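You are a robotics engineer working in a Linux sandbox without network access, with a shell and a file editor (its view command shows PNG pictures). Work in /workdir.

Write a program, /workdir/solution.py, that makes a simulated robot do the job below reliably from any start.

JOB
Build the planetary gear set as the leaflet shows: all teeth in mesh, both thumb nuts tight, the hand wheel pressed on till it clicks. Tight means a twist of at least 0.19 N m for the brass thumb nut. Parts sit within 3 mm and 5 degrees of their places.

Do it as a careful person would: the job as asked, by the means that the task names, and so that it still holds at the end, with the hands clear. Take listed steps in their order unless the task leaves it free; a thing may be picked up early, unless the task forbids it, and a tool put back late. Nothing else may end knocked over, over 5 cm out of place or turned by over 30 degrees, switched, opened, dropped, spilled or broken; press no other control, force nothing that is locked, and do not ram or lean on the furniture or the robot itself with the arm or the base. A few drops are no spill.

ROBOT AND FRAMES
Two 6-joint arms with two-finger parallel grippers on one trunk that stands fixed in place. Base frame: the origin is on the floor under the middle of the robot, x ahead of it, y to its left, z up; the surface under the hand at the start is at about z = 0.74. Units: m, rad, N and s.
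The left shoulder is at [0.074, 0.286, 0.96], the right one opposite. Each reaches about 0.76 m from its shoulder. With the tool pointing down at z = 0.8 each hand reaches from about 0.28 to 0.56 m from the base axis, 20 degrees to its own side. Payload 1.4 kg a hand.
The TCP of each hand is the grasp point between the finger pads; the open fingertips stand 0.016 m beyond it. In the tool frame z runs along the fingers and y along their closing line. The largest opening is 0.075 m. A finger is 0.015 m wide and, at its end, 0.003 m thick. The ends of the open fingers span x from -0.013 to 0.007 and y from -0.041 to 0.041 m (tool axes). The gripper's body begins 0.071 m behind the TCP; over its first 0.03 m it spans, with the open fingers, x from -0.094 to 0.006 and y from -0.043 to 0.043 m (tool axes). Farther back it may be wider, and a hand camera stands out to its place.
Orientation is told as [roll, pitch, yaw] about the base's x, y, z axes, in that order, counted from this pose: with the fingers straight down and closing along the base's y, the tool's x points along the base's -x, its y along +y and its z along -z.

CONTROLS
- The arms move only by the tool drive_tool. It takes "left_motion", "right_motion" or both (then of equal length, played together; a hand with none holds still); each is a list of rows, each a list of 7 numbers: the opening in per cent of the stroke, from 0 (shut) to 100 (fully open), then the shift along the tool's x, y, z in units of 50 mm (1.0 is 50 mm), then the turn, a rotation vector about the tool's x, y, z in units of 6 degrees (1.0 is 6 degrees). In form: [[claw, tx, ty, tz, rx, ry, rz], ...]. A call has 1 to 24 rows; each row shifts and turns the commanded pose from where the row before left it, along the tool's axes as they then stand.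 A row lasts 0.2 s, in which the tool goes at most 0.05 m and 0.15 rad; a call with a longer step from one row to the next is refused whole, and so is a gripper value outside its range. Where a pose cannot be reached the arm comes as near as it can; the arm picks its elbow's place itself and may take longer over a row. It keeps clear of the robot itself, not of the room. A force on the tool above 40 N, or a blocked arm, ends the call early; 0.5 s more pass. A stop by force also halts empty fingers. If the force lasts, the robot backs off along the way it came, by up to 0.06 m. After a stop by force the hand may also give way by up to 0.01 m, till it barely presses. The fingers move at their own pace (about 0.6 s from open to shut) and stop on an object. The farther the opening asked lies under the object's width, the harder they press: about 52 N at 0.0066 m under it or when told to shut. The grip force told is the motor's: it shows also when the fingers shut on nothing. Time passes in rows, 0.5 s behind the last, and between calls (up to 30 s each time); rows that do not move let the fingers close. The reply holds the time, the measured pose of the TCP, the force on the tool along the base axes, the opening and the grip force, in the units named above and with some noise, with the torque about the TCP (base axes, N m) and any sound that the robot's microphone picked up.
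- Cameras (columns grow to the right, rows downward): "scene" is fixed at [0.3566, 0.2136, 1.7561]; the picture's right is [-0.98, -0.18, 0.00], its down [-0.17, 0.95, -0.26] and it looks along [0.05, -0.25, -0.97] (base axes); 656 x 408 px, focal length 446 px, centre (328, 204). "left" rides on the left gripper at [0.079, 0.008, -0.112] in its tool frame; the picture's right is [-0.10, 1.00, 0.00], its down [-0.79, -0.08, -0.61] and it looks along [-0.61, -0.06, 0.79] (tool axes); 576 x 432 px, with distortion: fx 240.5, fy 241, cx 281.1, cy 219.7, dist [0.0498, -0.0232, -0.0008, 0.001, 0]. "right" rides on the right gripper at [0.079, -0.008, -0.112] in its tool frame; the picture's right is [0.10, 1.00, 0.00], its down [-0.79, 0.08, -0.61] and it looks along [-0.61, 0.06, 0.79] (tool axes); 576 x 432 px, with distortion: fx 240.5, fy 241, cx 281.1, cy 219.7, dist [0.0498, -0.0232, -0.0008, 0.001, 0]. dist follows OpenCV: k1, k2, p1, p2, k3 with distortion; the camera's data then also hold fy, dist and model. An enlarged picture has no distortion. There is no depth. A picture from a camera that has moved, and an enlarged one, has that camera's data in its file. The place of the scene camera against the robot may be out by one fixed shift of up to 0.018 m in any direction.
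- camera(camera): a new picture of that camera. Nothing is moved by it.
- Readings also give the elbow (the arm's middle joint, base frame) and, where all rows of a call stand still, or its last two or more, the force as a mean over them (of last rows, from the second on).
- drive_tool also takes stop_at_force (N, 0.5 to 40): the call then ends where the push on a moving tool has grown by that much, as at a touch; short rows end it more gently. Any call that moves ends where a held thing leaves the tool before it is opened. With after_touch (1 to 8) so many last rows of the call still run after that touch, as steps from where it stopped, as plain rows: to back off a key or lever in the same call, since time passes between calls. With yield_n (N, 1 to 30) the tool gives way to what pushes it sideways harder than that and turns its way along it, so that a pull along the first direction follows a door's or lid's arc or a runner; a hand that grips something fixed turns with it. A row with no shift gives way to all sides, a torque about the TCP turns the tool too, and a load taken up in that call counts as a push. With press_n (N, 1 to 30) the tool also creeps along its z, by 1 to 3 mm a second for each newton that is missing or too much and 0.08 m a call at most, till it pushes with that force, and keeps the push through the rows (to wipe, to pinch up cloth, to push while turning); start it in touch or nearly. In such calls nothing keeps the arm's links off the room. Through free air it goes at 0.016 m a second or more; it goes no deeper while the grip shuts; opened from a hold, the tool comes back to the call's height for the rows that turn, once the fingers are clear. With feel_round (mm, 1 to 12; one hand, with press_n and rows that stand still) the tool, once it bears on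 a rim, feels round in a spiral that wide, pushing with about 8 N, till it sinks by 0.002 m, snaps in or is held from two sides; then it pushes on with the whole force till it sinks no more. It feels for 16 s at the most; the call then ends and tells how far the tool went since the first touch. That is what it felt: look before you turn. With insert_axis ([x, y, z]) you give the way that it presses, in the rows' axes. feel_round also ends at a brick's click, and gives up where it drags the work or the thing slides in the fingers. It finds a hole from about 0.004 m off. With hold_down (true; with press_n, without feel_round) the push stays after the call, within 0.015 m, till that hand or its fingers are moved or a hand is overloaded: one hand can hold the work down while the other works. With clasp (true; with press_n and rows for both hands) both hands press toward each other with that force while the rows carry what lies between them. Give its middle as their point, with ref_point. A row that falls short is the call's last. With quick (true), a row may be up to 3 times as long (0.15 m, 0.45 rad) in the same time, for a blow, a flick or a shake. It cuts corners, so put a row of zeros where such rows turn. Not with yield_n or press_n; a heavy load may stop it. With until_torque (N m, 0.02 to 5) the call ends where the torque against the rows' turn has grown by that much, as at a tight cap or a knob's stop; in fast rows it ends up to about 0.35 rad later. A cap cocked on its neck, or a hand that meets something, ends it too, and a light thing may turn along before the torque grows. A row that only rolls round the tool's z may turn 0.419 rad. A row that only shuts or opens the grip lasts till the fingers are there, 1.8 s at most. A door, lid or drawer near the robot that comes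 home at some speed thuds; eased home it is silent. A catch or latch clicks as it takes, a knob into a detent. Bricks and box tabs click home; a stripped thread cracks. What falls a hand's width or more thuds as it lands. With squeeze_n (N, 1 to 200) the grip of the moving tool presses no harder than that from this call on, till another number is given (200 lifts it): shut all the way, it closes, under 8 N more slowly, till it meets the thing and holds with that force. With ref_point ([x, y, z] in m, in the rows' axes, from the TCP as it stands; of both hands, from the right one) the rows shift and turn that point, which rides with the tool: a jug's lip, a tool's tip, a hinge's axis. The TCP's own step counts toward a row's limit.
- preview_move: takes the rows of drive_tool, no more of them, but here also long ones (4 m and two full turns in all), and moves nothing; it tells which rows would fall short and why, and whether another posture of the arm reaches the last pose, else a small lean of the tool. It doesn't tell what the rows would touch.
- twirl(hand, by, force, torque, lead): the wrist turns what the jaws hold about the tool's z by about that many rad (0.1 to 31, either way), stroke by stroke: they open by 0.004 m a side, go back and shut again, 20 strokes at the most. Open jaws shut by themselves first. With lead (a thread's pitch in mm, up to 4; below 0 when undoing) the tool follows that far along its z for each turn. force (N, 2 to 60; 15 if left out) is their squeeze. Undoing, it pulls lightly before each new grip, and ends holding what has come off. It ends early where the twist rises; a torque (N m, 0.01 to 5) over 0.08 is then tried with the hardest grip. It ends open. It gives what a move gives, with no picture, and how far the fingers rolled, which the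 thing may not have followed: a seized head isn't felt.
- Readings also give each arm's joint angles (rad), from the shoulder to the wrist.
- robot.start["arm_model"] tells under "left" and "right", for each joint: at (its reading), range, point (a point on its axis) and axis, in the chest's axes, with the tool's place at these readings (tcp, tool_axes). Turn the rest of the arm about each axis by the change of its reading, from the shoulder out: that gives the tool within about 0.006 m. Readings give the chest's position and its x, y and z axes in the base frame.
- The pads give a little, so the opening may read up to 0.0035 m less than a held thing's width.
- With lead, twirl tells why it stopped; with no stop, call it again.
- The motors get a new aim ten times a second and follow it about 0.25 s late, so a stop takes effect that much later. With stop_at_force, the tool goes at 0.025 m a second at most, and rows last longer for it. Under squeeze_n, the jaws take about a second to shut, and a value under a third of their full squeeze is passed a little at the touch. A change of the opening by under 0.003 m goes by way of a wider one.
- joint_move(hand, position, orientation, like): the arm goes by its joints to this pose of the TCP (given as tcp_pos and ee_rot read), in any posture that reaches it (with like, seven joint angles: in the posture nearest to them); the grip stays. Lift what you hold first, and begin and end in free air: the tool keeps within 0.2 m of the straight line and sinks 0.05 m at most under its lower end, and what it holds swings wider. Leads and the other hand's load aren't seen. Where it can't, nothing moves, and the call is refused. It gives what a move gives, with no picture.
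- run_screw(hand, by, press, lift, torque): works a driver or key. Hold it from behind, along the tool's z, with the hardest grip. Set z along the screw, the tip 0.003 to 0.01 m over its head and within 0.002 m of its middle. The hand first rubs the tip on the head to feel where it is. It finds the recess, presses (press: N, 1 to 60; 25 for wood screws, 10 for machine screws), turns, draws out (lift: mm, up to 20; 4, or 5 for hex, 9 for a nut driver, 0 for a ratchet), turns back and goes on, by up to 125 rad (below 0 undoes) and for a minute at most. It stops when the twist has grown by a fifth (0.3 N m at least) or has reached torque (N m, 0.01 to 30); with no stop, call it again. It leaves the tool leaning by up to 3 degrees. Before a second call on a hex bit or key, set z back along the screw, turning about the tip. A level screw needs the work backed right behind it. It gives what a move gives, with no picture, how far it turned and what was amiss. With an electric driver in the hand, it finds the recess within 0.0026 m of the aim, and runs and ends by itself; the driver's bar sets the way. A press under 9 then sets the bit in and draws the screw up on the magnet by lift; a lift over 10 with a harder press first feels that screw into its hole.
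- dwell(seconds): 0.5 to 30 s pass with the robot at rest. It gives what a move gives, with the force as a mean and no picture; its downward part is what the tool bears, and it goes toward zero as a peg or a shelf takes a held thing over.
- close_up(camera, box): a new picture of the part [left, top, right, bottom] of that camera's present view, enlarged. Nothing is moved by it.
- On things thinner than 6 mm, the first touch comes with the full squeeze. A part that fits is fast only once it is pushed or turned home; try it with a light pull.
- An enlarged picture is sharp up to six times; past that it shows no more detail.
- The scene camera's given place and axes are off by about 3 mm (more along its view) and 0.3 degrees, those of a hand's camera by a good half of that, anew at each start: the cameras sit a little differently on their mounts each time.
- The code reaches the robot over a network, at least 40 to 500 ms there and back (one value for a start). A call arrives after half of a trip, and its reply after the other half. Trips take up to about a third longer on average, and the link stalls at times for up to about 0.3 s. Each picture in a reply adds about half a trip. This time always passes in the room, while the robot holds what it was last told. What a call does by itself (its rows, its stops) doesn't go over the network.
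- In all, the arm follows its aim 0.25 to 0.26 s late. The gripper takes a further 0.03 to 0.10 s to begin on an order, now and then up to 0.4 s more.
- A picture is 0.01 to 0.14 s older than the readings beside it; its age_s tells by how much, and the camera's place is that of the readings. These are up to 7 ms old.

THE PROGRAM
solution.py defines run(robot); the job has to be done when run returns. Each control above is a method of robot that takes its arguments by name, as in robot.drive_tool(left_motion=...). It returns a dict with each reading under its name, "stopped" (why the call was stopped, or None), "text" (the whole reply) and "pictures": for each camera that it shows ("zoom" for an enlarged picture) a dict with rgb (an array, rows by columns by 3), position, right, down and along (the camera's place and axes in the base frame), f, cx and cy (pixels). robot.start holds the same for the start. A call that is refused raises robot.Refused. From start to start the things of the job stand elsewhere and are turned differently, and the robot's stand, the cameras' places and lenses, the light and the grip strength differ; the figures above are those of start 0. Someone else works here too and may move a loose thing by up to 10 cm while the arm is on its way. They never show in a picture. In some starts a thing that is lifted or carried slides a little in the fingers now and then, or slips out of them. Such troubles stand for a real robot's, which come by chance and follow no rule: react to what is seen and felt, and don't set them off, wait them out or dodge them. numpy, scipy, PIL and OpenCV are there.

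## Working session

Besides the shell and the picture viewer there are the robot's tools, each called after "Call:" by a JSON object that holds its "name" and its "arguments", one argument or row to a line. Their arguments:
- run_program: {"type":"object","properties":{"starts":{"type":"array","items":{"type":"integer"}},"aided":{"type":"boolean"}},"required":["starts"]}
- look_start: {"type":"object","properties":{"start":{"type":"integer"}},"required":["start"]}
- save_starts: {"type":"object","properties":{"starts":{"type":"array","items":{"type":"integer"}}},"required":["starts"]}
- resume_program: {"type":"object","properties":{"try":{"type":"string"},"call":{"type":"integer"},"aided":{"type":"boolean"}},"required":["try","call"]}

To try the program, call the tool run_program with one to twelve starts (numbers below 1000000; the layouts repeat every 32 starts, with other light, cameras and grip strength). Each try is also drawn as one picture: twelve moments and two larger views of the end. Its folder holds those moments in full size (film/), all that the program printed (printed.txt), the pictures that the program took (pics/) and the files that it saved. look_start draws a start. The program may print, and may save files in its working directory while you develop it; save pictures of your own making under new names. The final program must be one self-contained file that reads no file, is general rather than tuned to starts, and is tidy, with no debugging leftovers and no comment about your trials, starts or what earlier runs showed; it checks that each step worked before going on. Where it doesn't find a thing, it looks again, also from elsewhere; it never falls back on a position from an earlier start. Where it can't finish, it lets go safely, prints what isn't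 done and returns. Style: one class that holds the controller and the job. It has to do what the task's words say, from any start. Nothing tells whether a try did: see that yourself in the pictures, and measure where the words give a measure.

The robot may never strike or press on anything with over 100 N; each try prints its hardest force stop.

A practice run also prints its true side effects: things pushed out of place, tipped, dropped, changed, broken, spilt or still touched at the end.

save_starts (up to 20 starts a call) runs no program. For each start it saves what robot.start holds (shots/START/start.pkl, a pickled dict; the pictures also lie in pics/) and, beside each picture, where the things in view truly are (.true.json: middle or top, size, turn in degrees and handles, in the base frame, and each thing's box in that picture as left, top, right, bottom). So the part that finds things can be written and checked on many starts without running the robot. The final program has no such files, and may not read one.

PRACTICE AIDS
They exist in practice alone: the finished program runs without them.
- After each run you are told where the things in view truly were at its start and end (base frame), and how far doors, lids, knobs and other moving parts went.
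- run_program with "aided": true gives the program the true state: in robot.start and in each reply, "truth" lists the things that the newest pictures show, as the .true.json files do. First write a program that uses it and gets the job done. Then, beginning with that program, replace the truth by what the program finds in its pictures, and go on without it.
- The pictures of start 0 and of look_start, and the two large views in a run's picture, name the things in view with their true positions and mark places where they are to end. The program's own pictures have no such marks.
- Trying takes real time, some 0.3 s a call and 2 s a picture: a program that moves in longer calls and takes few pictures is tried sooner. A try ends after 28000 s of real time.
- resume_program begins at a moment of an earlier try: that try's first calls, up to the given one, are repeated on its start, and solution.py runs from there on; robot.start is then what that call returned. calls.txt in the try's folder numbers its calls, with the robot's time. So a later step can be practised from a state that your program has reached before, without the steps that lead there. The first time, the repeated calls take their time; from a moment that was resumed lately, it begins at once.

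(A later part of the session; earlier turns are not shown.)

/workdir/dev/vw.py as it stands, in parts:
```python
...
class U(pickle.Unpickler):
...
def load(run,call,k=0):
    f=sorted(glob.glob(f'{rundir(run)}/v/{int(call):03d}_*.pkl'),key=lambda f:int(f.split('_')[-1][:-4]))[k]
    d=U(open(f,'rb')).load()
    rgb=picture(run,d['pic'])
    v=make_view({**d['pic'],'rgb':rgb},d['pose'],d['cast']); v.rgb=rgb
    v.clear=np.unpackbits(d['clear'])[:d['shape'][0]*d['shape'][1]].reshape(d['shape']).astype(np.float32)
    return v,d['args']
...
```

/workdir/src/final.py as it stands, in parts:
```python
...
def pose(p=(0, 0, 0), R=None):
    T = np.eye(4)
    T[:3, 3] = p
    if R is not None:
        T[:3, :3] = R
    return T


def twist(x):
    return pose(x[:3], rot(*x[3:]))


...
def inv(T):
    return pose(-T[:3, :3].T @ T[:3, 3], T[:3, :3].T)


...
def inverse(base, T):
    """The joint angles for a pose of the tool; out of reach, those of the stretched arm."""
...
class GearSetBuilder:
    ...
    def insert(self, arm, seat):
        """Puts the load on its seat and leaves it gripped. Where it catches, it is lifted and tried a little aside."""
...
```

```bash
cd /workdir; grep -h -B9 -A6 "A step has" runs/024_start15/log.txt | grep -v "check " | cut -c1-190 | head -60; echo ======; grep -h -B7 -A5 "A step has" runs/024_start14/log.txt | grep -v "check " | cut -c1-190 | head -44
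```

```text
STATE 698 t 1232.8 18:02:19
[698-703] survey (407.1 113.5 740.0 yaw 166.6 lean 0.0) ha(387,-110|0.99) cpu 0.5
   [706] plate 0.83/874 d [ 0.2 -0.8 -0.6] r [-0.2 -0.3  0.4] at (407.3 112.7 739.4 yaw 166.9 lean 0.3) TRUE [-1.4  8.4  0.6] tilt 0
   [708] plate 0.80/812 d [ 0.2  0.6 -0.9] r [-0.1 -0.3  0. ] at (407.5 113.2 739.1 yaw 167.0 lean 0.3) TRUE [-1.7  7.9  0.9] tilt 0
[708-710] settle err [-0.5  0.2 -0.7] 0.3 lead [-0.  -0.5 -1.9] cpu 0.0
[711-712] stroke False z -16.5 est 5.7 M [0.22, -0.09, -0.01] F [-5.2, 1.1, 0.4] cpu 0.0
   [715] !! None | ['left hand out of reach, approached as far as the arm can: row 2 (row 2: joint 4 at its end (1 is at the shoulder); short by 0.003 m and 0.07 rad)', "left joints allow a 
   [716] !! None | ['left hand out of reach, approached as far as the arm can: row 15 (row 15: joint 6 at its end (1 is at the shoulder); short by 0.001 m and 0.14 rad)', "left joints allow 
   [717] plate 0.14/139 d [-1.1  0.6 -1.2] r [-0.  -0.2 -0.3] at (406.4 113.9 738.8 yaw 166.6 lean 0.2) TRUE [ 26.5 -23.8   1.2] tilt 0
A step has failed: the plate is not where it was.
STATE 717 t 1273.6 18:04:15
   [718] !! None | ['left hand out of reach, approached as far as the arm can: row 3 (row 3: joint 6 at its end (1 is at the shoulder); short by 0.009 m and 0.035 rad)', "left joints allow a
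   [720] !! None | ['left hand out of reach, approached as far as the arm can: row 7 (row 7: joint 6 at its end (1 is at the shoulder); short by 0.01 m and 0.035 rad)', "left joints allow a 
[720-727] survey (454.2 80.2 740.0 yaw 93.0 lean 0.0) ha(387,-110|0.99) cpu 0.5
   [730] plate 0.78/612 d [ 0.1  4.2 -1.4] r [ 0.9 -0.6 -1.2] at (454.4 84.4 738.6 yaw 91.8 lean 1.1) TRUE [-0.9  5.9  1.4] tilt 0
   [732] plate 0.80/739 d [-0.1  0.1  0.6] r [ 0.3 -0.4  0.4] at (454.3 84.6 740.6 yaw 92.2 lean 0.5) TRUE [-0.4  5.6 -0.6] tilt 0
--
STATE 755 t 1331.4 18:07:26
[755-762] survey (454.3 83.8 740.0 yaw 92.1 lean 0.0) ha(387,-110|0.99) cpu 0.5
   [765] hand wheel 0.98/154 d [-0.8 -0.4 -0.4] r [ 0.   0.1 -2.7] at (385.9 -109.9 739.6 yaw -2.7 lean 0.1) TRUE [0.  9.  0.4] tilt 0
   [768] hand wheel 0.99/145 d [-0.7 -0.7 -0.3] r [-0.1  0.1 -0.2] at (385.2 -110.6 739.3 yaw -54.3 lean 0.2) TRUE [0.7 9.6 0.7] tilt 0
[768-771] settle err [-1.7  0.5 -3.6] 0.5 lead [-0.4 -1.8 -2.5] cpu 0.0
A step has failed: the fingers did not close on the hand wheel.
STATE 772 t 1365.4 18:08:08
[775-780] survey (454.3 83.8 740.0 yaw 92.1 lean 0.0) ha(385,-109|0.52) cpu 0.4
   [783] hand wheel 0.21/33 d [ 0.7 -0.6 -0.6] r [ 0.2  0.1 -2.3] at (385.6 -109.5 739.4 yaw -2.3 lean 0.2) TRUE [-2.6 12.5 13.6] tilt 90
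A step has failed: the hand wheel is not where it was.
STATE 783 t 1390.5 18:08:41
[786-791] survey (454.3 83.8 740.0 yaw 92.1 lean 0.0) ha(385,-109|0.22) cpu 0.5
   [794] hand wheel 0.25/39 d [-0.5 -0.8  0.4] r [-0.  -0.1  2.4] at (384.4 -109.7 740.4 yaw 2.4 lean 0.1) TRUE [-1.4 12.7 12.6] tilt 90
A step has failed: the hand wheel is not where it was.
STATE 794 t 1413.8 18:09:10
[797-802] survey (454.3 83.8 740.0 yaw 92.1 lean 0.0) ha(385,-109|-0.08) cpu 0.5
   [805] hand wheel 0.20/32 d [ 1.6  0.1 -0.4] r [ 0.1  0.1 -2.9] at (386.6 -108.8 739.6 yaw -2.9 lean 0.1) TRUE [-3.7 11.9 13.4] tilt 90
A step has failed: the hand wheel is not where it was.
STATE 805 t 1437.3 18:09:39
[808-813] survey (454.3 83.8 740.0 yaw 92.1 lean 0.0) ha(385,-109|-0.38) cpu 0.6
   [816] hand wheel 0.22/35 d [-0.  -0.8 -0.2] r [0.1 0.  1.3] at (385.0 -109.8 739.8 yaw 1.3 lean 0.1) TRUE [-2.1 12.8 13.2] tilt 90
A step has failed: the hand wheel is not where it was.
STATE 816 t 1461.3 18:10:09
[819-824] survey (454.3 83.8 740.0 yaw 92.1 lean 0.0) ha(385,-109|-0.69) cpu 0.5
   [827] hand wheel 0.18/29 d [-0.8 -4.  -0.3] r [ 0.1  0.1 -3.8] at (384.1 -112.9 739.7 yaw -3.8 lean 0.1) TRUE [-1.1 15.9 13.3] tilt 90
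A step has failed: the hand wheel is not where it was.
STATE 827 t 1484.7 18:10:36
[830-835] survey (454.3 83.8 740.0 yaw 92.1 lean 0.0) ha(385,-109|-0.98) cpu 0.5
   [838] hand wheel 0.22/34 d [-0.8 -0.   0.5] r [-0.1 -0.1 -1.4] at (384.1 -108.9 740.5 yaw -1.4 lean 0.2) TRUE [-1.1 11.9 12.5] tilt 90
A step has failed: the hand wheel is not where it was.
STATE 838 t 1508.2 18:11:07
[841-846] survey (454.3 83.8 740.0 yaw 92.1 lean 0.0) ha(385,-109|-1.28) cpu 0.6
   [849] hand wheel 0.22/35 d [ 2.1  0.2 -0.6] r [ 0.2  0.1 -1.5] at (387.0 -108.6 739.4 yaw -1.5 lean 0.2) TRUE [-4.  11.7 13.6] tilt 90
A step has failed: the hand wheel is not where it was.
STATE 849 t 1531.9 18:11:41
[852-857] survey (454.3 83.8 740.0 yaw 92.1 lean 0.0) ha(385,-109|-1.58) cpu 0.6
   [860] hand wheel 0.24/38 d [-0.8  0.1  0.5] r [-0.1 -0.1  0.2] at (384.1 -108.8 740.5 yaw 0.2 lean 0.2) TRUE [-1.1 11.7 12.5] tilt 90
A step has failed: the hand wheel is not where it was.
STATE 860 t 1555.7
======
[138-138] work_place (381.7 39.7 740.0 yaw 94.4 lean 0.0) strain 0.03 cpu 0.0
   [140] sun gear 0.91/345 d [0.1 1.5 0.3] r [-0.2 -0.3 -0.2] at (360.6 239.6 740.3 yaw -0.2 lean 0.4) TRUE [ 6.6 -5.7 -0.1] tilt 0
   [143] sun gear 0.95/338 d [ 0.4  0.6 -0.8] r [ 0.1 -0.7  0.1] at (361.0 240.2 739.6 yaw -30.1 lean 0.7) TRUE [ 6.3 -6.3  0.6] tilt 0
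[143-146] settle err [ 1.6 -0.1 -1.4] 0.1 lead [-1.   0.9 -1.3] cpu 0.0
   [149] sun gear 0.93/204 d [0.6 0.9 0.3] r [ 0.1 -1.  -0.3] at (360.4 241.4 758.1 yaw -30.4 lean 0.6) TRUE [ 6.8 -5.5  0.1] tilt 0
[138-149] pick sun gear left tilt 0 cost 0.0 w 13.5 cpu 0.9
   [150] !! stopped in row 8 (left hand): the held thing left the tool; the commanded pose is now the measured one | ["left joints allow a turn about the tool's z of: [2.094, -2.094]", 'stop
A step has failed: the left hand has lost its hold.
STATE 150 t 268.2 17:28:09
[153-159] survey (381.7 39.7 740.0 yaw 94.4 lean 0.0) th(522,-56|1.00) su(360,239|1.00) th(637,-55|1.00) ha(568,-158|0.99) pl(476,-139|0.99) pl(406,-189|0.98) pl(258,-107|0.98) pl(254,-188|0
[159-159] work_place (381.7 39.7 740.0 yaw 94.4 lean 0.0) strain 0.03 cpu 0.0
   [161] sun gear 0.94/357 d [0.1 1.6 0.4] r [-0.2 -0.4 -5.6] at (360.6 240.5 740.4 yaw -5.6 lean 0.4) TRUE [ 6.5 -5.6 -0.2] tilt 0
   [164] sun gear 0.95/318 d [ 0.3 -0.2 -0.8] r [ 0.1 -0.7 -0. ] at (360.9 240.3 739.6 yaw -35.6 lean 0.7) TRUE [ 6.3 -5.5  0.6] tilt 0
--
STATE 660 t 1048.8 17:58:38
[660-666] survey (416.8 -1.2 740.0 yaw 63.6 lean 0.0) th(637,-55|1.00) ha(568,-158|0.99) cpu 0.7
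[666-666] free_spot thumb nut (300.0 60.0 740.0 yaw -60.0 lean 0.0) cpu 0.6
   [669] thumb nut 0.98/229 d [-1.2 -1.3 -0.5] r [-0.2  0.1 -0.2] at (636.0 -56.1 739.5 yaw -0.2 lean 0.2) TRUE [ 7.  -3.9  0.5] tilt 0
   [672] thumb nut 0.18/42 d [3.8 3.  0. ] r [-0.   0.   0.1] at (639.8 -53.0 739.5 yaw 19.9 lean 0.0) TRUE [ 76.2 -46.    0.5] tilt 0
A step has failed: the thumb nut is not where it was.
STATE 672 t 1073.0 17:59:07
[675-680] survey (416.8 -1.2 740.0 yaw 63.6 lean 0.0) ha(568,-158|0.99) th(711,-94|0.98) cpu 0.7
A step has failed: there is no free place that the thumb nut can be taken to.
STATE 680 t 1085.3 17:59:25
[680-683] survey (416.8 -1.2 740.0 yaw 63.6 lean 0.0) ha(568,-158|0.99) th(711,-94|0.98) cpu 0.5
A step has failed: there is no free place that the thumb nut can be taken to.
STATE 683 t 1085.3 17:59:29
[683-686] survey (416.8 -1.2 740.0 yaw 63.6 lean 0.0) ha(568,-158|0.99) th(711,-94|0.98) cpu 0.6
A step has failed: there is no free place that the thumb nut can be taken to.
STATE 686 t 1085.3 17:59:35
[686-689] survey (416.8 -1.2 740.0 yaw 63.6 lean 0.0) ha(568,-158|0.99) th(711,-94|0.98) cpu 0.6
A step has failed: there is no free place that the thumb nut can be taken to.
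STATE 689 t 1085.3 17:59:39
[689-692] survey (416.8 -1.2 740.0 yaw 63.6 lean 0.0) ha(568,-158|0.99) th(711,-94|0.98) cpu 0.5
A step has failed: there is no free place that the thumb nut can be taken to.
STATE 692 t 1085.3 17:59:44
[692-695] survey (416.8 -1.2 740.0 yaw 63.6 lean 0.0) ha(568,-158|0.99) th(711,-94|0.98) cpu 0.6
A step has failed: there is no free place that the thumb nut can be taken to.
STATE 695 t 1085.3 17:59:49
[695-698] survey (416.8 -1.2 740.0 yaw 63.6 lean 0.0) ha(568,-158|0.99) th(711,-94|0.98) cpu 0.5
A step has failed: there is no free place that the thumb nut can be taken to.
STATE 698 t 1085.3 17:59:53
[698-701] survey (416.8 -1.2 740.0 yaw 63.6 lean 0.0) ha(568,-158|0.99) th(711,-94|0.98) cpu 0.5
A step has failed: there is no free place that the thumb nut can be taken to.
```

```bash
cd /workdir; awk '/STATE 6[0-9][0-9]/{f=1} f' runs/024_start15/log.txt | grep -v "check [spb]" | cut -c1-230 | sed -n '/insert thumb/,/STATE 755/p' | head -60; grep -n "^7[0-1][0-9]\b\|^ *7[0-1][0-9]\b" runs/024_start15/calls.txt | cut -c1-200 | sed -n 9,18p
```

```text
[682-693] insert thumb nut (1, 0, 30) elbow 0.63 t 1228.7 cpu 3.2
   [697] plate 0.90/660 d [ 0.1 -1.2 -0.3] r [-0.5  0.  -0.4] at (407.1 113.5 739.7 yaw 166.6 lean 0.5) TRUE [-1.   7.8  0.3] tilt 0
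   check ring gear 321 0.91 289 [-0.  -0.1  0.3] [-0.2  0.4  0.5]
   check thumb nut 1 0.0 0 [0. 0. 0.] [0. 0. 0.]
   check thumb nut 233 0.96 224 [0.3 0.1 0.1] [-0.   0.5 -0. ]
STATE 698 t 1232.8 18:02:19
[698-703] survey (407.1 113.5 740.0 yaw 166.6 lean 0.0) ha(387,-110|0.99) cpu 0.5
   [706] plate 0.83/874 d [ 0.2 -0.8 -0.6] r [-0.2 -0.3  0.4] at (407.3 112.7 739.4 yaw 166.9 lean 0.3) TRUE [-1.4  8.4  0.6] tilt 0
   [708] plate 0.80/812 d [ 0.2  0.6 -0.9] r [-0.1 -0.3  0. ] at (407.5 113.2 739.1 yaw 167.0 lean 0.3) TRUE [-1.7  7.9  0.9] tilt 0
[708-710] settle err [-0.5  0.2 -0.7] 0.3 lead [-0.  -0.5 -1.9] cpu 0.0
[711-712] stroke False z -16.5 est 5.7 M [0.22, -0.09, -0.01] F [-5.2, 1.1, 0.4] cpu 0.0
   [715] !! None | ['left hand out of reach, approached as far as the arm can: row 2 (row 2: joint 4 at its end (1 is at the shoulder); short by 0.003 m and 0.07 rad)', "left joints allow a turn about the tool's z of: [2.269, -1.9
   [716] !! None | ['left hand out of reach, approached as far as the arm can: row 15 (row 15: joint 6 at its end (1 is at the shoulder); short by 0.001 m and 0.14 rad)', "left joints allow a turn about the tool's z of: [4.189, 0.
   [717] plate 0.14/139 d [-1.1  0.6 -1.2] r [-0.  -0.2 -0.3] at (406.4 113.9 738.8 yaw 166.6 lean 0.2) TRUE [ 26.5 -23.8   1.2] tilt 0
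A step has failed: the plate is not where it was.
STATE 717 t 1273.6 18:04:15
   [718] !! None | ['left hand out of reach, approached as far as the arm can: row 3 (row 3: joint 6 at its end (1 is at the shoulder); short by 0.009 m and 0.035 rad)', "left joints allow a turn about the tool's z of: [4.189, 0.0
   [720] !! None | ['left hand out of reach, approached as far as the arm can: row 7 (row 7: joint 6 at its end (1 is at the shoulder); short by 0.01 m and 0.035 rad)', "left joints allow a turn about the tool's z of: [4.189, 0.0]
[720-727] survey (454.2 80.2 740.0 yaw 93.0 lean 0.0) ha(387,-110|0.99) cpu 0.5
   [730] plate 0.78/612 d [ 0.1  4.2 -1.4] r [ 0.9 -0.6 -1.2] at (454.4 84.4 738.6 yaw 91.8 lean 1.1) TRUE [-0.9  5.9  1.4] tilt 0
   [732] plate 0.80/739 d [-0.1  0.1  0.6] r [ 0.3 -0.4  0.4] at (454.3 84.6 740.6 yaw 92.2 lean 0.5) TRUE [-0.4  5.6 -0.6] tilt 0
[732-735] settle err [-0.8  0.6 -2.6] 0.7 lead [-4.6  0.8  2.7] cpu 0.0
   [737] !! stopped in row 2 (right hand): the torque grew by the amount asked; the commanded pose is now the measured one | ["right joints allow a turn about the tool's z of: [1.047, 0.0]", 'stopped in row 2 (right hand): the tor
[736-750] stroke True z 20.6 est 5.7 M [0.0, 0.09, 0.31] F [-0.1, -1.2, 10.7] cpu 0.1
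   [754] plate 0.78/618 d [ 0.  -0.8  0.7] r [-0.1 -0.3 -0.1] at (454.3 83.8 740.7 yaw 92.1 lean 0.3) TRUE [-1.3  7.4 -0.7] tilt 0
   check ring gear 481 0.79 352 [ 0.1 -0.7  0.3] [-0.2 -0.1  1.6]
   check thumb nut 204 0.5 101 [-0.1 -0.7  4.5] [0.3 0.1 2.6]
   check thumb nut 232 0.96 222 [-0.1 -0.2  0.5] [-0.  -0.3  1.3]
STATE 755 t 1331.4 18:07:26
708:708 1257.6 s close_up
709:709 1260.2 s drive_tool
710:710 1261.2 s drive_tool
711:711 1262.6 s drive_tool
712:712 1265.8 s drive_tool
713:713 1267.1 s drive_tool
714:714 1268.5 s drive_tool
715:715 1269.8 s drive_tool
716:716 1273.6 s drive_tool
717:717 1273.9 s close_up
```

```bash
cd /workdir; cat dev/show.py | head -30; python3 dev/show.py 3 0.6 24:15/765 24:15/768 24:15/783 24:15/708 24:15/732 24:15/754
```

```text
"""show.py COLS SCALE run:start/call[.k] ..."""
import sys; sys.path.insert(0,'/workdir/dev')
from vw import *
cols,scale=int(sys.argv[1]),float(sys.argv[2]); ims=[]; labs=[]
for a in sys.argv[3:]:
    run,_,c=a.partition('/'); c,_,k=c.partition('.'); v,(thing,sigma,reach,angles,others,r)=load(run,c,int(k or 0))
    ims.append(overlay(v,r.kind.solids,r.pose,scale,others)); labs.append(f'{a} {r.share:.2f}/{r.count}')
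mont(ims,'/workdir/pics/m.png',cols,1.0,labs)
```

View /workdir/pics/m.png

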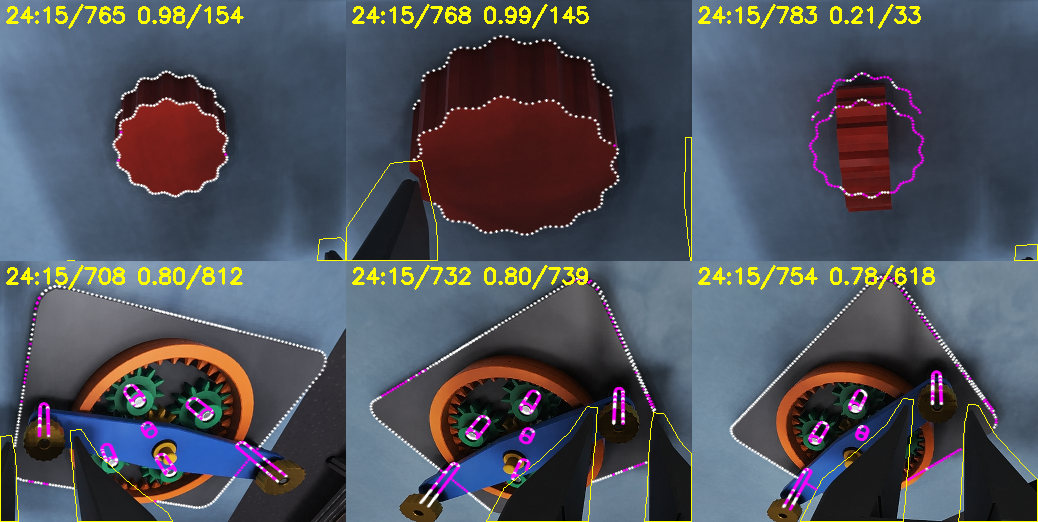

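```bash
cd /workdir; ls runs/024_start15 | head -20 | tr '\n' ' '; ls runs/024_start15/pics | tail -5; sed -n 760,776p runs/024_start15/calls.txt; grep -h "settle" runs/024_start*/log.txt | sed 's/.*err \[\([^]]*\)\] \([0-9.]*\) lead \[\([^]]*\)\].*/\1 \2 \3/' > /tmp/s.txt; python3 -c "
import numpy as np
np.set_printoptions(precision=1,suppress=True,linewidth=150)
a=np.loadtxt('/tmp/s.txt'); print(len(a)); print(np.quantile(a,[0,.01,.05,.5,.95,.99,1],0))
"; grep -h -B1 "settle" runs/024_start*/log.txt | grep -A1 "hand wheel" | grep settle; python3 - <<'EOF'
import sys; sys.path.insert(0,'/workdir/dev')
from vw import *
for c in (765,768):
    v,(thing,sigma,reach,angles,others,r)=load('24:15',c)
    st=U(open('/workdir/runs/024_start15/state_0755.pkl','rb')).load(); arm=st['arms'][1]
    tool=v.pose@inv(arm.mount@twist(arm.errors[15:]))
    print(c,(inv(tool)@r.pose)[:3,3]*1e3, inverse(arm.base,tool).round(2))
EOF
```

```text
calls.txt film film.png log.txt pics printed.txt solution.py state_0000.pkl state_0066.pkl state_0090.pkl state_0109.pkl state_0129.pkl state_0149.pkl state_0180.pkl state_0214.pkl state_0249.pkl state_0283.pkl state_0316.pkl state_0350.pkl state_0383.pkl 914_zoom.png
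915_zoom.json
915_zoom.png
918_zoom.json
918_zoom.png
760 1344.6 s close_up
761 1345.1 s close_up
762 1345.5 s close_up
763 1352.2 s drive_tool
764 1355.6 s drive_tool
765 1356.0 s close_up
766 1357.9 s drive_tool
767 1359.7 s drive_tool
768 1360.0 s close_up
769 1361.4 s drive_tool
770 1362.6 s drive_tool
771 1363.6 s drive_tool
772 1365.4 s drive_tool
773 1366.6 s drive_tool
774 1368.1 s drive_tool
775 1370.5 s drive_tool
776 1376.1 s drive_tool
[873-874] settle err [ 0.1 -0.  -0.8] 0.3 lead [-0.3  1.  -4.4] cpu 0.0
[858-861] settle err [-1.1  0.3 -1.1] 0.5 lead [-2.   0.7  1.4] cpu 0.0
[768-771] settle err [-1.7  0.5 -3.6] 0.5 lead [-0.4 -1.8 -2.5] cpu 0.0
[863-866] settle err [0.7 0.1 1.1] 0.3 lead [ 0.  -3.1 -3. ] cpu 0.0
[901-904] settle err [-1.3 -0.2 -3.2] 0.2 lead [-0.8 -0.8 -1.6] cpu 0.0
[887-890] settle err [-1.1 -0.  -1. ] 0.3 lead [ 0.2  0.4 -1.3] cpu 0.0
[867-870] settle err [ 0.6 -0.2 -1.8] 0.4 lead [ 1.6 -2.  -2.5] cpu 0.0
[891-894] settle err [ 0.4 -0.2 -0.9] 0.3 lead [ 2.8 -1.1 -2.2] cpu 0.0
[839-842] settle err [0.4 0.1 0.6] 0.2 lead [-1.5  1.  -1.2] cpu 0.0
765 [ 26.7 -11.6  84.7] [ 0.6  0.5  1.6  1.1 -0.3 -1.7]
768 [ 9.6 -8.6 30.9] [ 0.6  0.6  1.6  0.9 -0.3 -1.7]Traceback (most recent call last):
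  File "<string>", line 4, in <module>
    a=np.loadtxt('/tmp/s.txt'); print(len(a)); print(np.quantile(a,[0,.01,.05,.5,.95,.99,1],0))
    arr = _read(fname, dtype=dtype, comment=comment, delimiter=delimiter,
                converters=converters, skiplines=skiprows, usecols=usecols,
                unpack=unpack, ndmin=ndmin, encoding=encoding,
                max_rows=max_rows, quote=quotechar)
    arr = _load_from_filelike(
        data, delimiter=delimiter, comment=comment, quote=quote,
    ...<3 lines>...
        encoding=encoding, filelike=filelike,
        byte_converters=byte_converters)
ValueError: the number of columns changed from 7 to 2 at row 382; use `usecols` to select a subset and avoid this error
```

```bash
cd /workdir; grep -h "survey\|A step" runs/024_start39/log.txt | cut -c1-260 | head -24; grep -B3 -A3 "fell short" runs/024_start39/log.txt | cut -c1-330 | head -14; ls runs/024_start39/pics | tail -8 | tr '\n' ' '; python3 - <<'EOF'
import cv2,glob,numpy as np
f=sorted(glob.glob('/workdir/runs/024_start39/pics/*_zoom.png'))[-3:]
cv2.imwrite('/workdir/pics/m.png',np.hstack([cv2.resize(cv2.imread(x),None,fx=.8,fy=.8) for x in f[::-1]]))
EOF
```

```text
[0-6] survey (456.7 11.8 740.0 yaw 102.0 lean 0.0) br(280,98|0.83) sp(205,223|0.80) th(452,-171|0.79) sp(211,273|0.77) th(328,-160|0.77) ha(580,-199|0.74) pl(403,-243|0.70) pl(251,-115|0.70) su(292,287|0.69) pl(264,-215|0.64) pl(514,-197|0.58) ri(500,314|0.56)
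[65-68] survey (449.8 50.4 740.0 yaw 102.5 lean 0.0) br(280,128|0.85) sp(209,248|0.81) th(327,-123|0.78) th(447,-133|0.78) sp(214,295|0.77) ha(570,-161|0.72) su(292,308|0.72) pl(399,-205|0.71) pl(252,-81|0.71) pl(264,-182|0.64) pl(505,-160|0.58) ri(494,334|0.5
[88-92] survey (449.8 50.4 740.0 yaw 102.5 lean 0.0) sp(209,248|0.81) th(327,-123|0.78) th(447,-133|0.78) sp(214,295|0.73) ha(570,-161|0.72) su(292,308|0.72) pl(399,-204|0.71) pl(252,-81|0.71) br(320,178|0.69) pl(264,-182|0.63) pl(505,-160|0.58) ri(494,334|0.5
[108-113] survey (362.4 28.8 740.0 yaw 101.2 lean 0.0) sp(209,248|0.81) th(447,-133|0.78) sp(214,295|0.74) ha(570,-161|0.73) su(292,308|0.72) th(443,-109|0.71) pl(503,-159|0.71) pl(252,-81|0.71) br(320,178|0.68) pl(264,-182|0.64) pl(403,-236|0.56) ri(494,334|0
[141-146] survey (362.2 29.4 740.0 yaw 101.2 lean 0.0) sp(209,248|0.81) th(447,-133|0.78) sp(214,295|0.76) ha(570,-161|0.73) th(443,-109|0.72) pl(503,-159|0.71) pl(252,-80|0.71) br(320,178|0.68) pl(264,-182|0.63) pl(403,-236|0.56) ri(494,334|0.51) cpu 1.2
[174-179] survey (361.2 29.6 740.0 yaw 101.4 lean 0.0) sp(209,248|0.81) th(447,-133|0.78) sp(214,295|0.75) ha(570,-161|0.73) th(443,-109|0.72) pl(503,-159|0.71) pl(252,-81|0.71) br(320,178|0.68) pl(264,-182|0.64) ri(494,334|0.51) cpu 1.1
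[213-218] survey (361.6 29.2 740.0 yaw 101.3 lean 0.0) sp(209,248|0.81) th(447,-133|0.78) sp(214,296|0.77) ha(570,-161|0.72) pl(264,-178|0.72) pl(503,-160|0.71) th(443,-109|0.71) br(320,178|0.68) ri(494,334|0.51) cpu 1.3
[248-253] survey (361.5 29.3 740.0 yaw 101.3 lean 0.0) sp(209,248|0.81) th(447,-133|0.78) sp(214,296|0.76) ha(570,-161|0.72) pl(503,-160|0.71) th(443,-109|0.71) br(320,178|0.68) ri(494,334|0.51) cpu 1.0
[284-289] survey (361.3 29.7 740.0 yaw 101.1 lean 0.0) sp(209,248|0.81) th(447,-133|0.78) sp(214,295|0.74) ha(570,-161|0.73) th(443,-109|0.71) br(320,178|0.68) ri(494,334|0.51) cpu 1.2
[317-322] survey (362.0 29.0 740.0 yaw 101.3 lean 0.0) sp(209,248|0.81) th(447,-133|0.78) sp(214,294|0.76) ha(570,-161|0.73) br(320,178|0.68) th(604,-290|0.68) cpu 1.1
[356-360] survey (361.5 28.6 740.0 yaw 101.1 lean 0.0) sp(192,206|0.79) th(447,-133|0.78) ha(570,-161|0.73) br(320,178|0.68) th(606,-290|0.67) cpu 1.1
A step has failed: the spacer sleeve is not where it was.
[366-371] survey (361.5 28.6 740.0 yaw 101.1 lean 0.0) th(447,-133|0.78) ha(570,-161|0.73) br(320,178|0.68) th(605,-290|0.68) sp(189,183|0.67) cpu 1.0
A step has failed: the right arm fell short (None).
[376-381] survey (361.5 28.6 740.0 yaw 101.1 lean 0.0) th(447,-133|0.78) ha(570,-161|0.73) br(320,178|0.68) sp(190,186|0.67) th(605,-290|0.67) cpu 1.1
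A step has failed: the right arm fell short (None).
[386-391] survey (361.5 28.6 740.0 yaw 101.1 lean 0.0) th(447,-133|0.78) ha(570,-161|0.73) th(605,-290|0.71) br(320,178|0.68) sp(189,184|0.66) cpu 1.0
A step has failed: the right arm fell short (None).
[400-405] survey (361.5 28.6 740.0 yaw 101.1 lean 0.0) th(447,-133|0.78) ha(570,-161|0.73) th(604,-291|0.69) br(320,178|0.68) sp(189,183|0.67) cpu 1.1
[446-451] survey (361.6 28.3 740.0 yaw 101.1 lean 0.0) th(447,-133|0.78) ha(570,-161|0.73) br(320,178|0.68) th(444,-110|0.65) cpu 0.9
[479-484] survey (361.9 28.3 740.0 yaw 101.0 lean 0.0) th(447,-133|0.78) ha(570,-161|0.73) th(605,-290|0.70) cpu 0.6
[513-518] survey (362.8 29.1 740.0 yaw 101.2 lean 0.0) ha(570,-161|0.73) th(605,-290|0.70) cpu 0.6
[667-673] survey (736.3 179.3 740.0 yaw 0.0 lean 0.0) ha(570,-161|0.73) th(384,-243|0.66) cpu 0.7
A step has failed: the place of the thumb nut is out of reach.
A step has failed: the spacer sleeve is not where it was.
STATE 363 t 543.4 17:37:20
[366-371] survey (361.5 28.6 740.0 yaw 101.1 lean 0.0) th(447,-133|0.78) ha(570,-161|0.73) br(320,178|0.68) th(605,-290|0.68) sp(189,183|0.67) cpu 1.0
A step has failed: the right arm fell short (None).
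STATE 373 t 566.6 17:37:48
[376-381] survey (361.5 28.6 740.0 yaw 101.1 lean 0.0) th(447,-133|0.78) ha(570,-161|0.73) br(320,178|0.68) sp(190,186|0.67) th(605,-290|0.67) cpu 1.1
A step has failed: the right arm fell short (None).
STATE 383 t 590.0 17:38:17
[386-391] survey (361.5 28.6 740.0 yaw 101.1 lean 0.0) th(447,-133|0.78) ha(570,-161|0.73) th(605,-290|0.71) br(320,178|0.68) sp(189,184|0.66) cpu 1.0
   [394] spacer sleeve 0.86/108 d [-0.2 -0.2 -0.6] r [-0. -0. -0.] at (189.2 183.4 739.4 yaw -0.0 lean 0.1) TRUE [ 4.8 -9.4  0.7] tilt 0
   [396] spacer sleeve 0.91/114 d [-0.2 -0.2 -0.7] r [ 0.2 -0.1 -0. ] at (189.0 183.2 738.7 yaw -0.0 lean 0.2) TRUE [ 5.  -9.2  1.4] tilt 0
A step has failed: the right arm fell short (None).
STATE 397 t 617.5 17:38:52
[400-405] survey (361.5 28.6 740.0 yaw 101.1 lean 0.0) th(447,-133|0.78) ha(570,-161|0.73) th(604,-291|0.69) br(320,178|0.68) sp(189,183|0.67) cpu 1.1
739_zoom.json 739_zoom.png 740_zoom.json 740_zoom.png 741_zoom.json 741_zoom.png 742_zoom.json 742_zoom.png 
```

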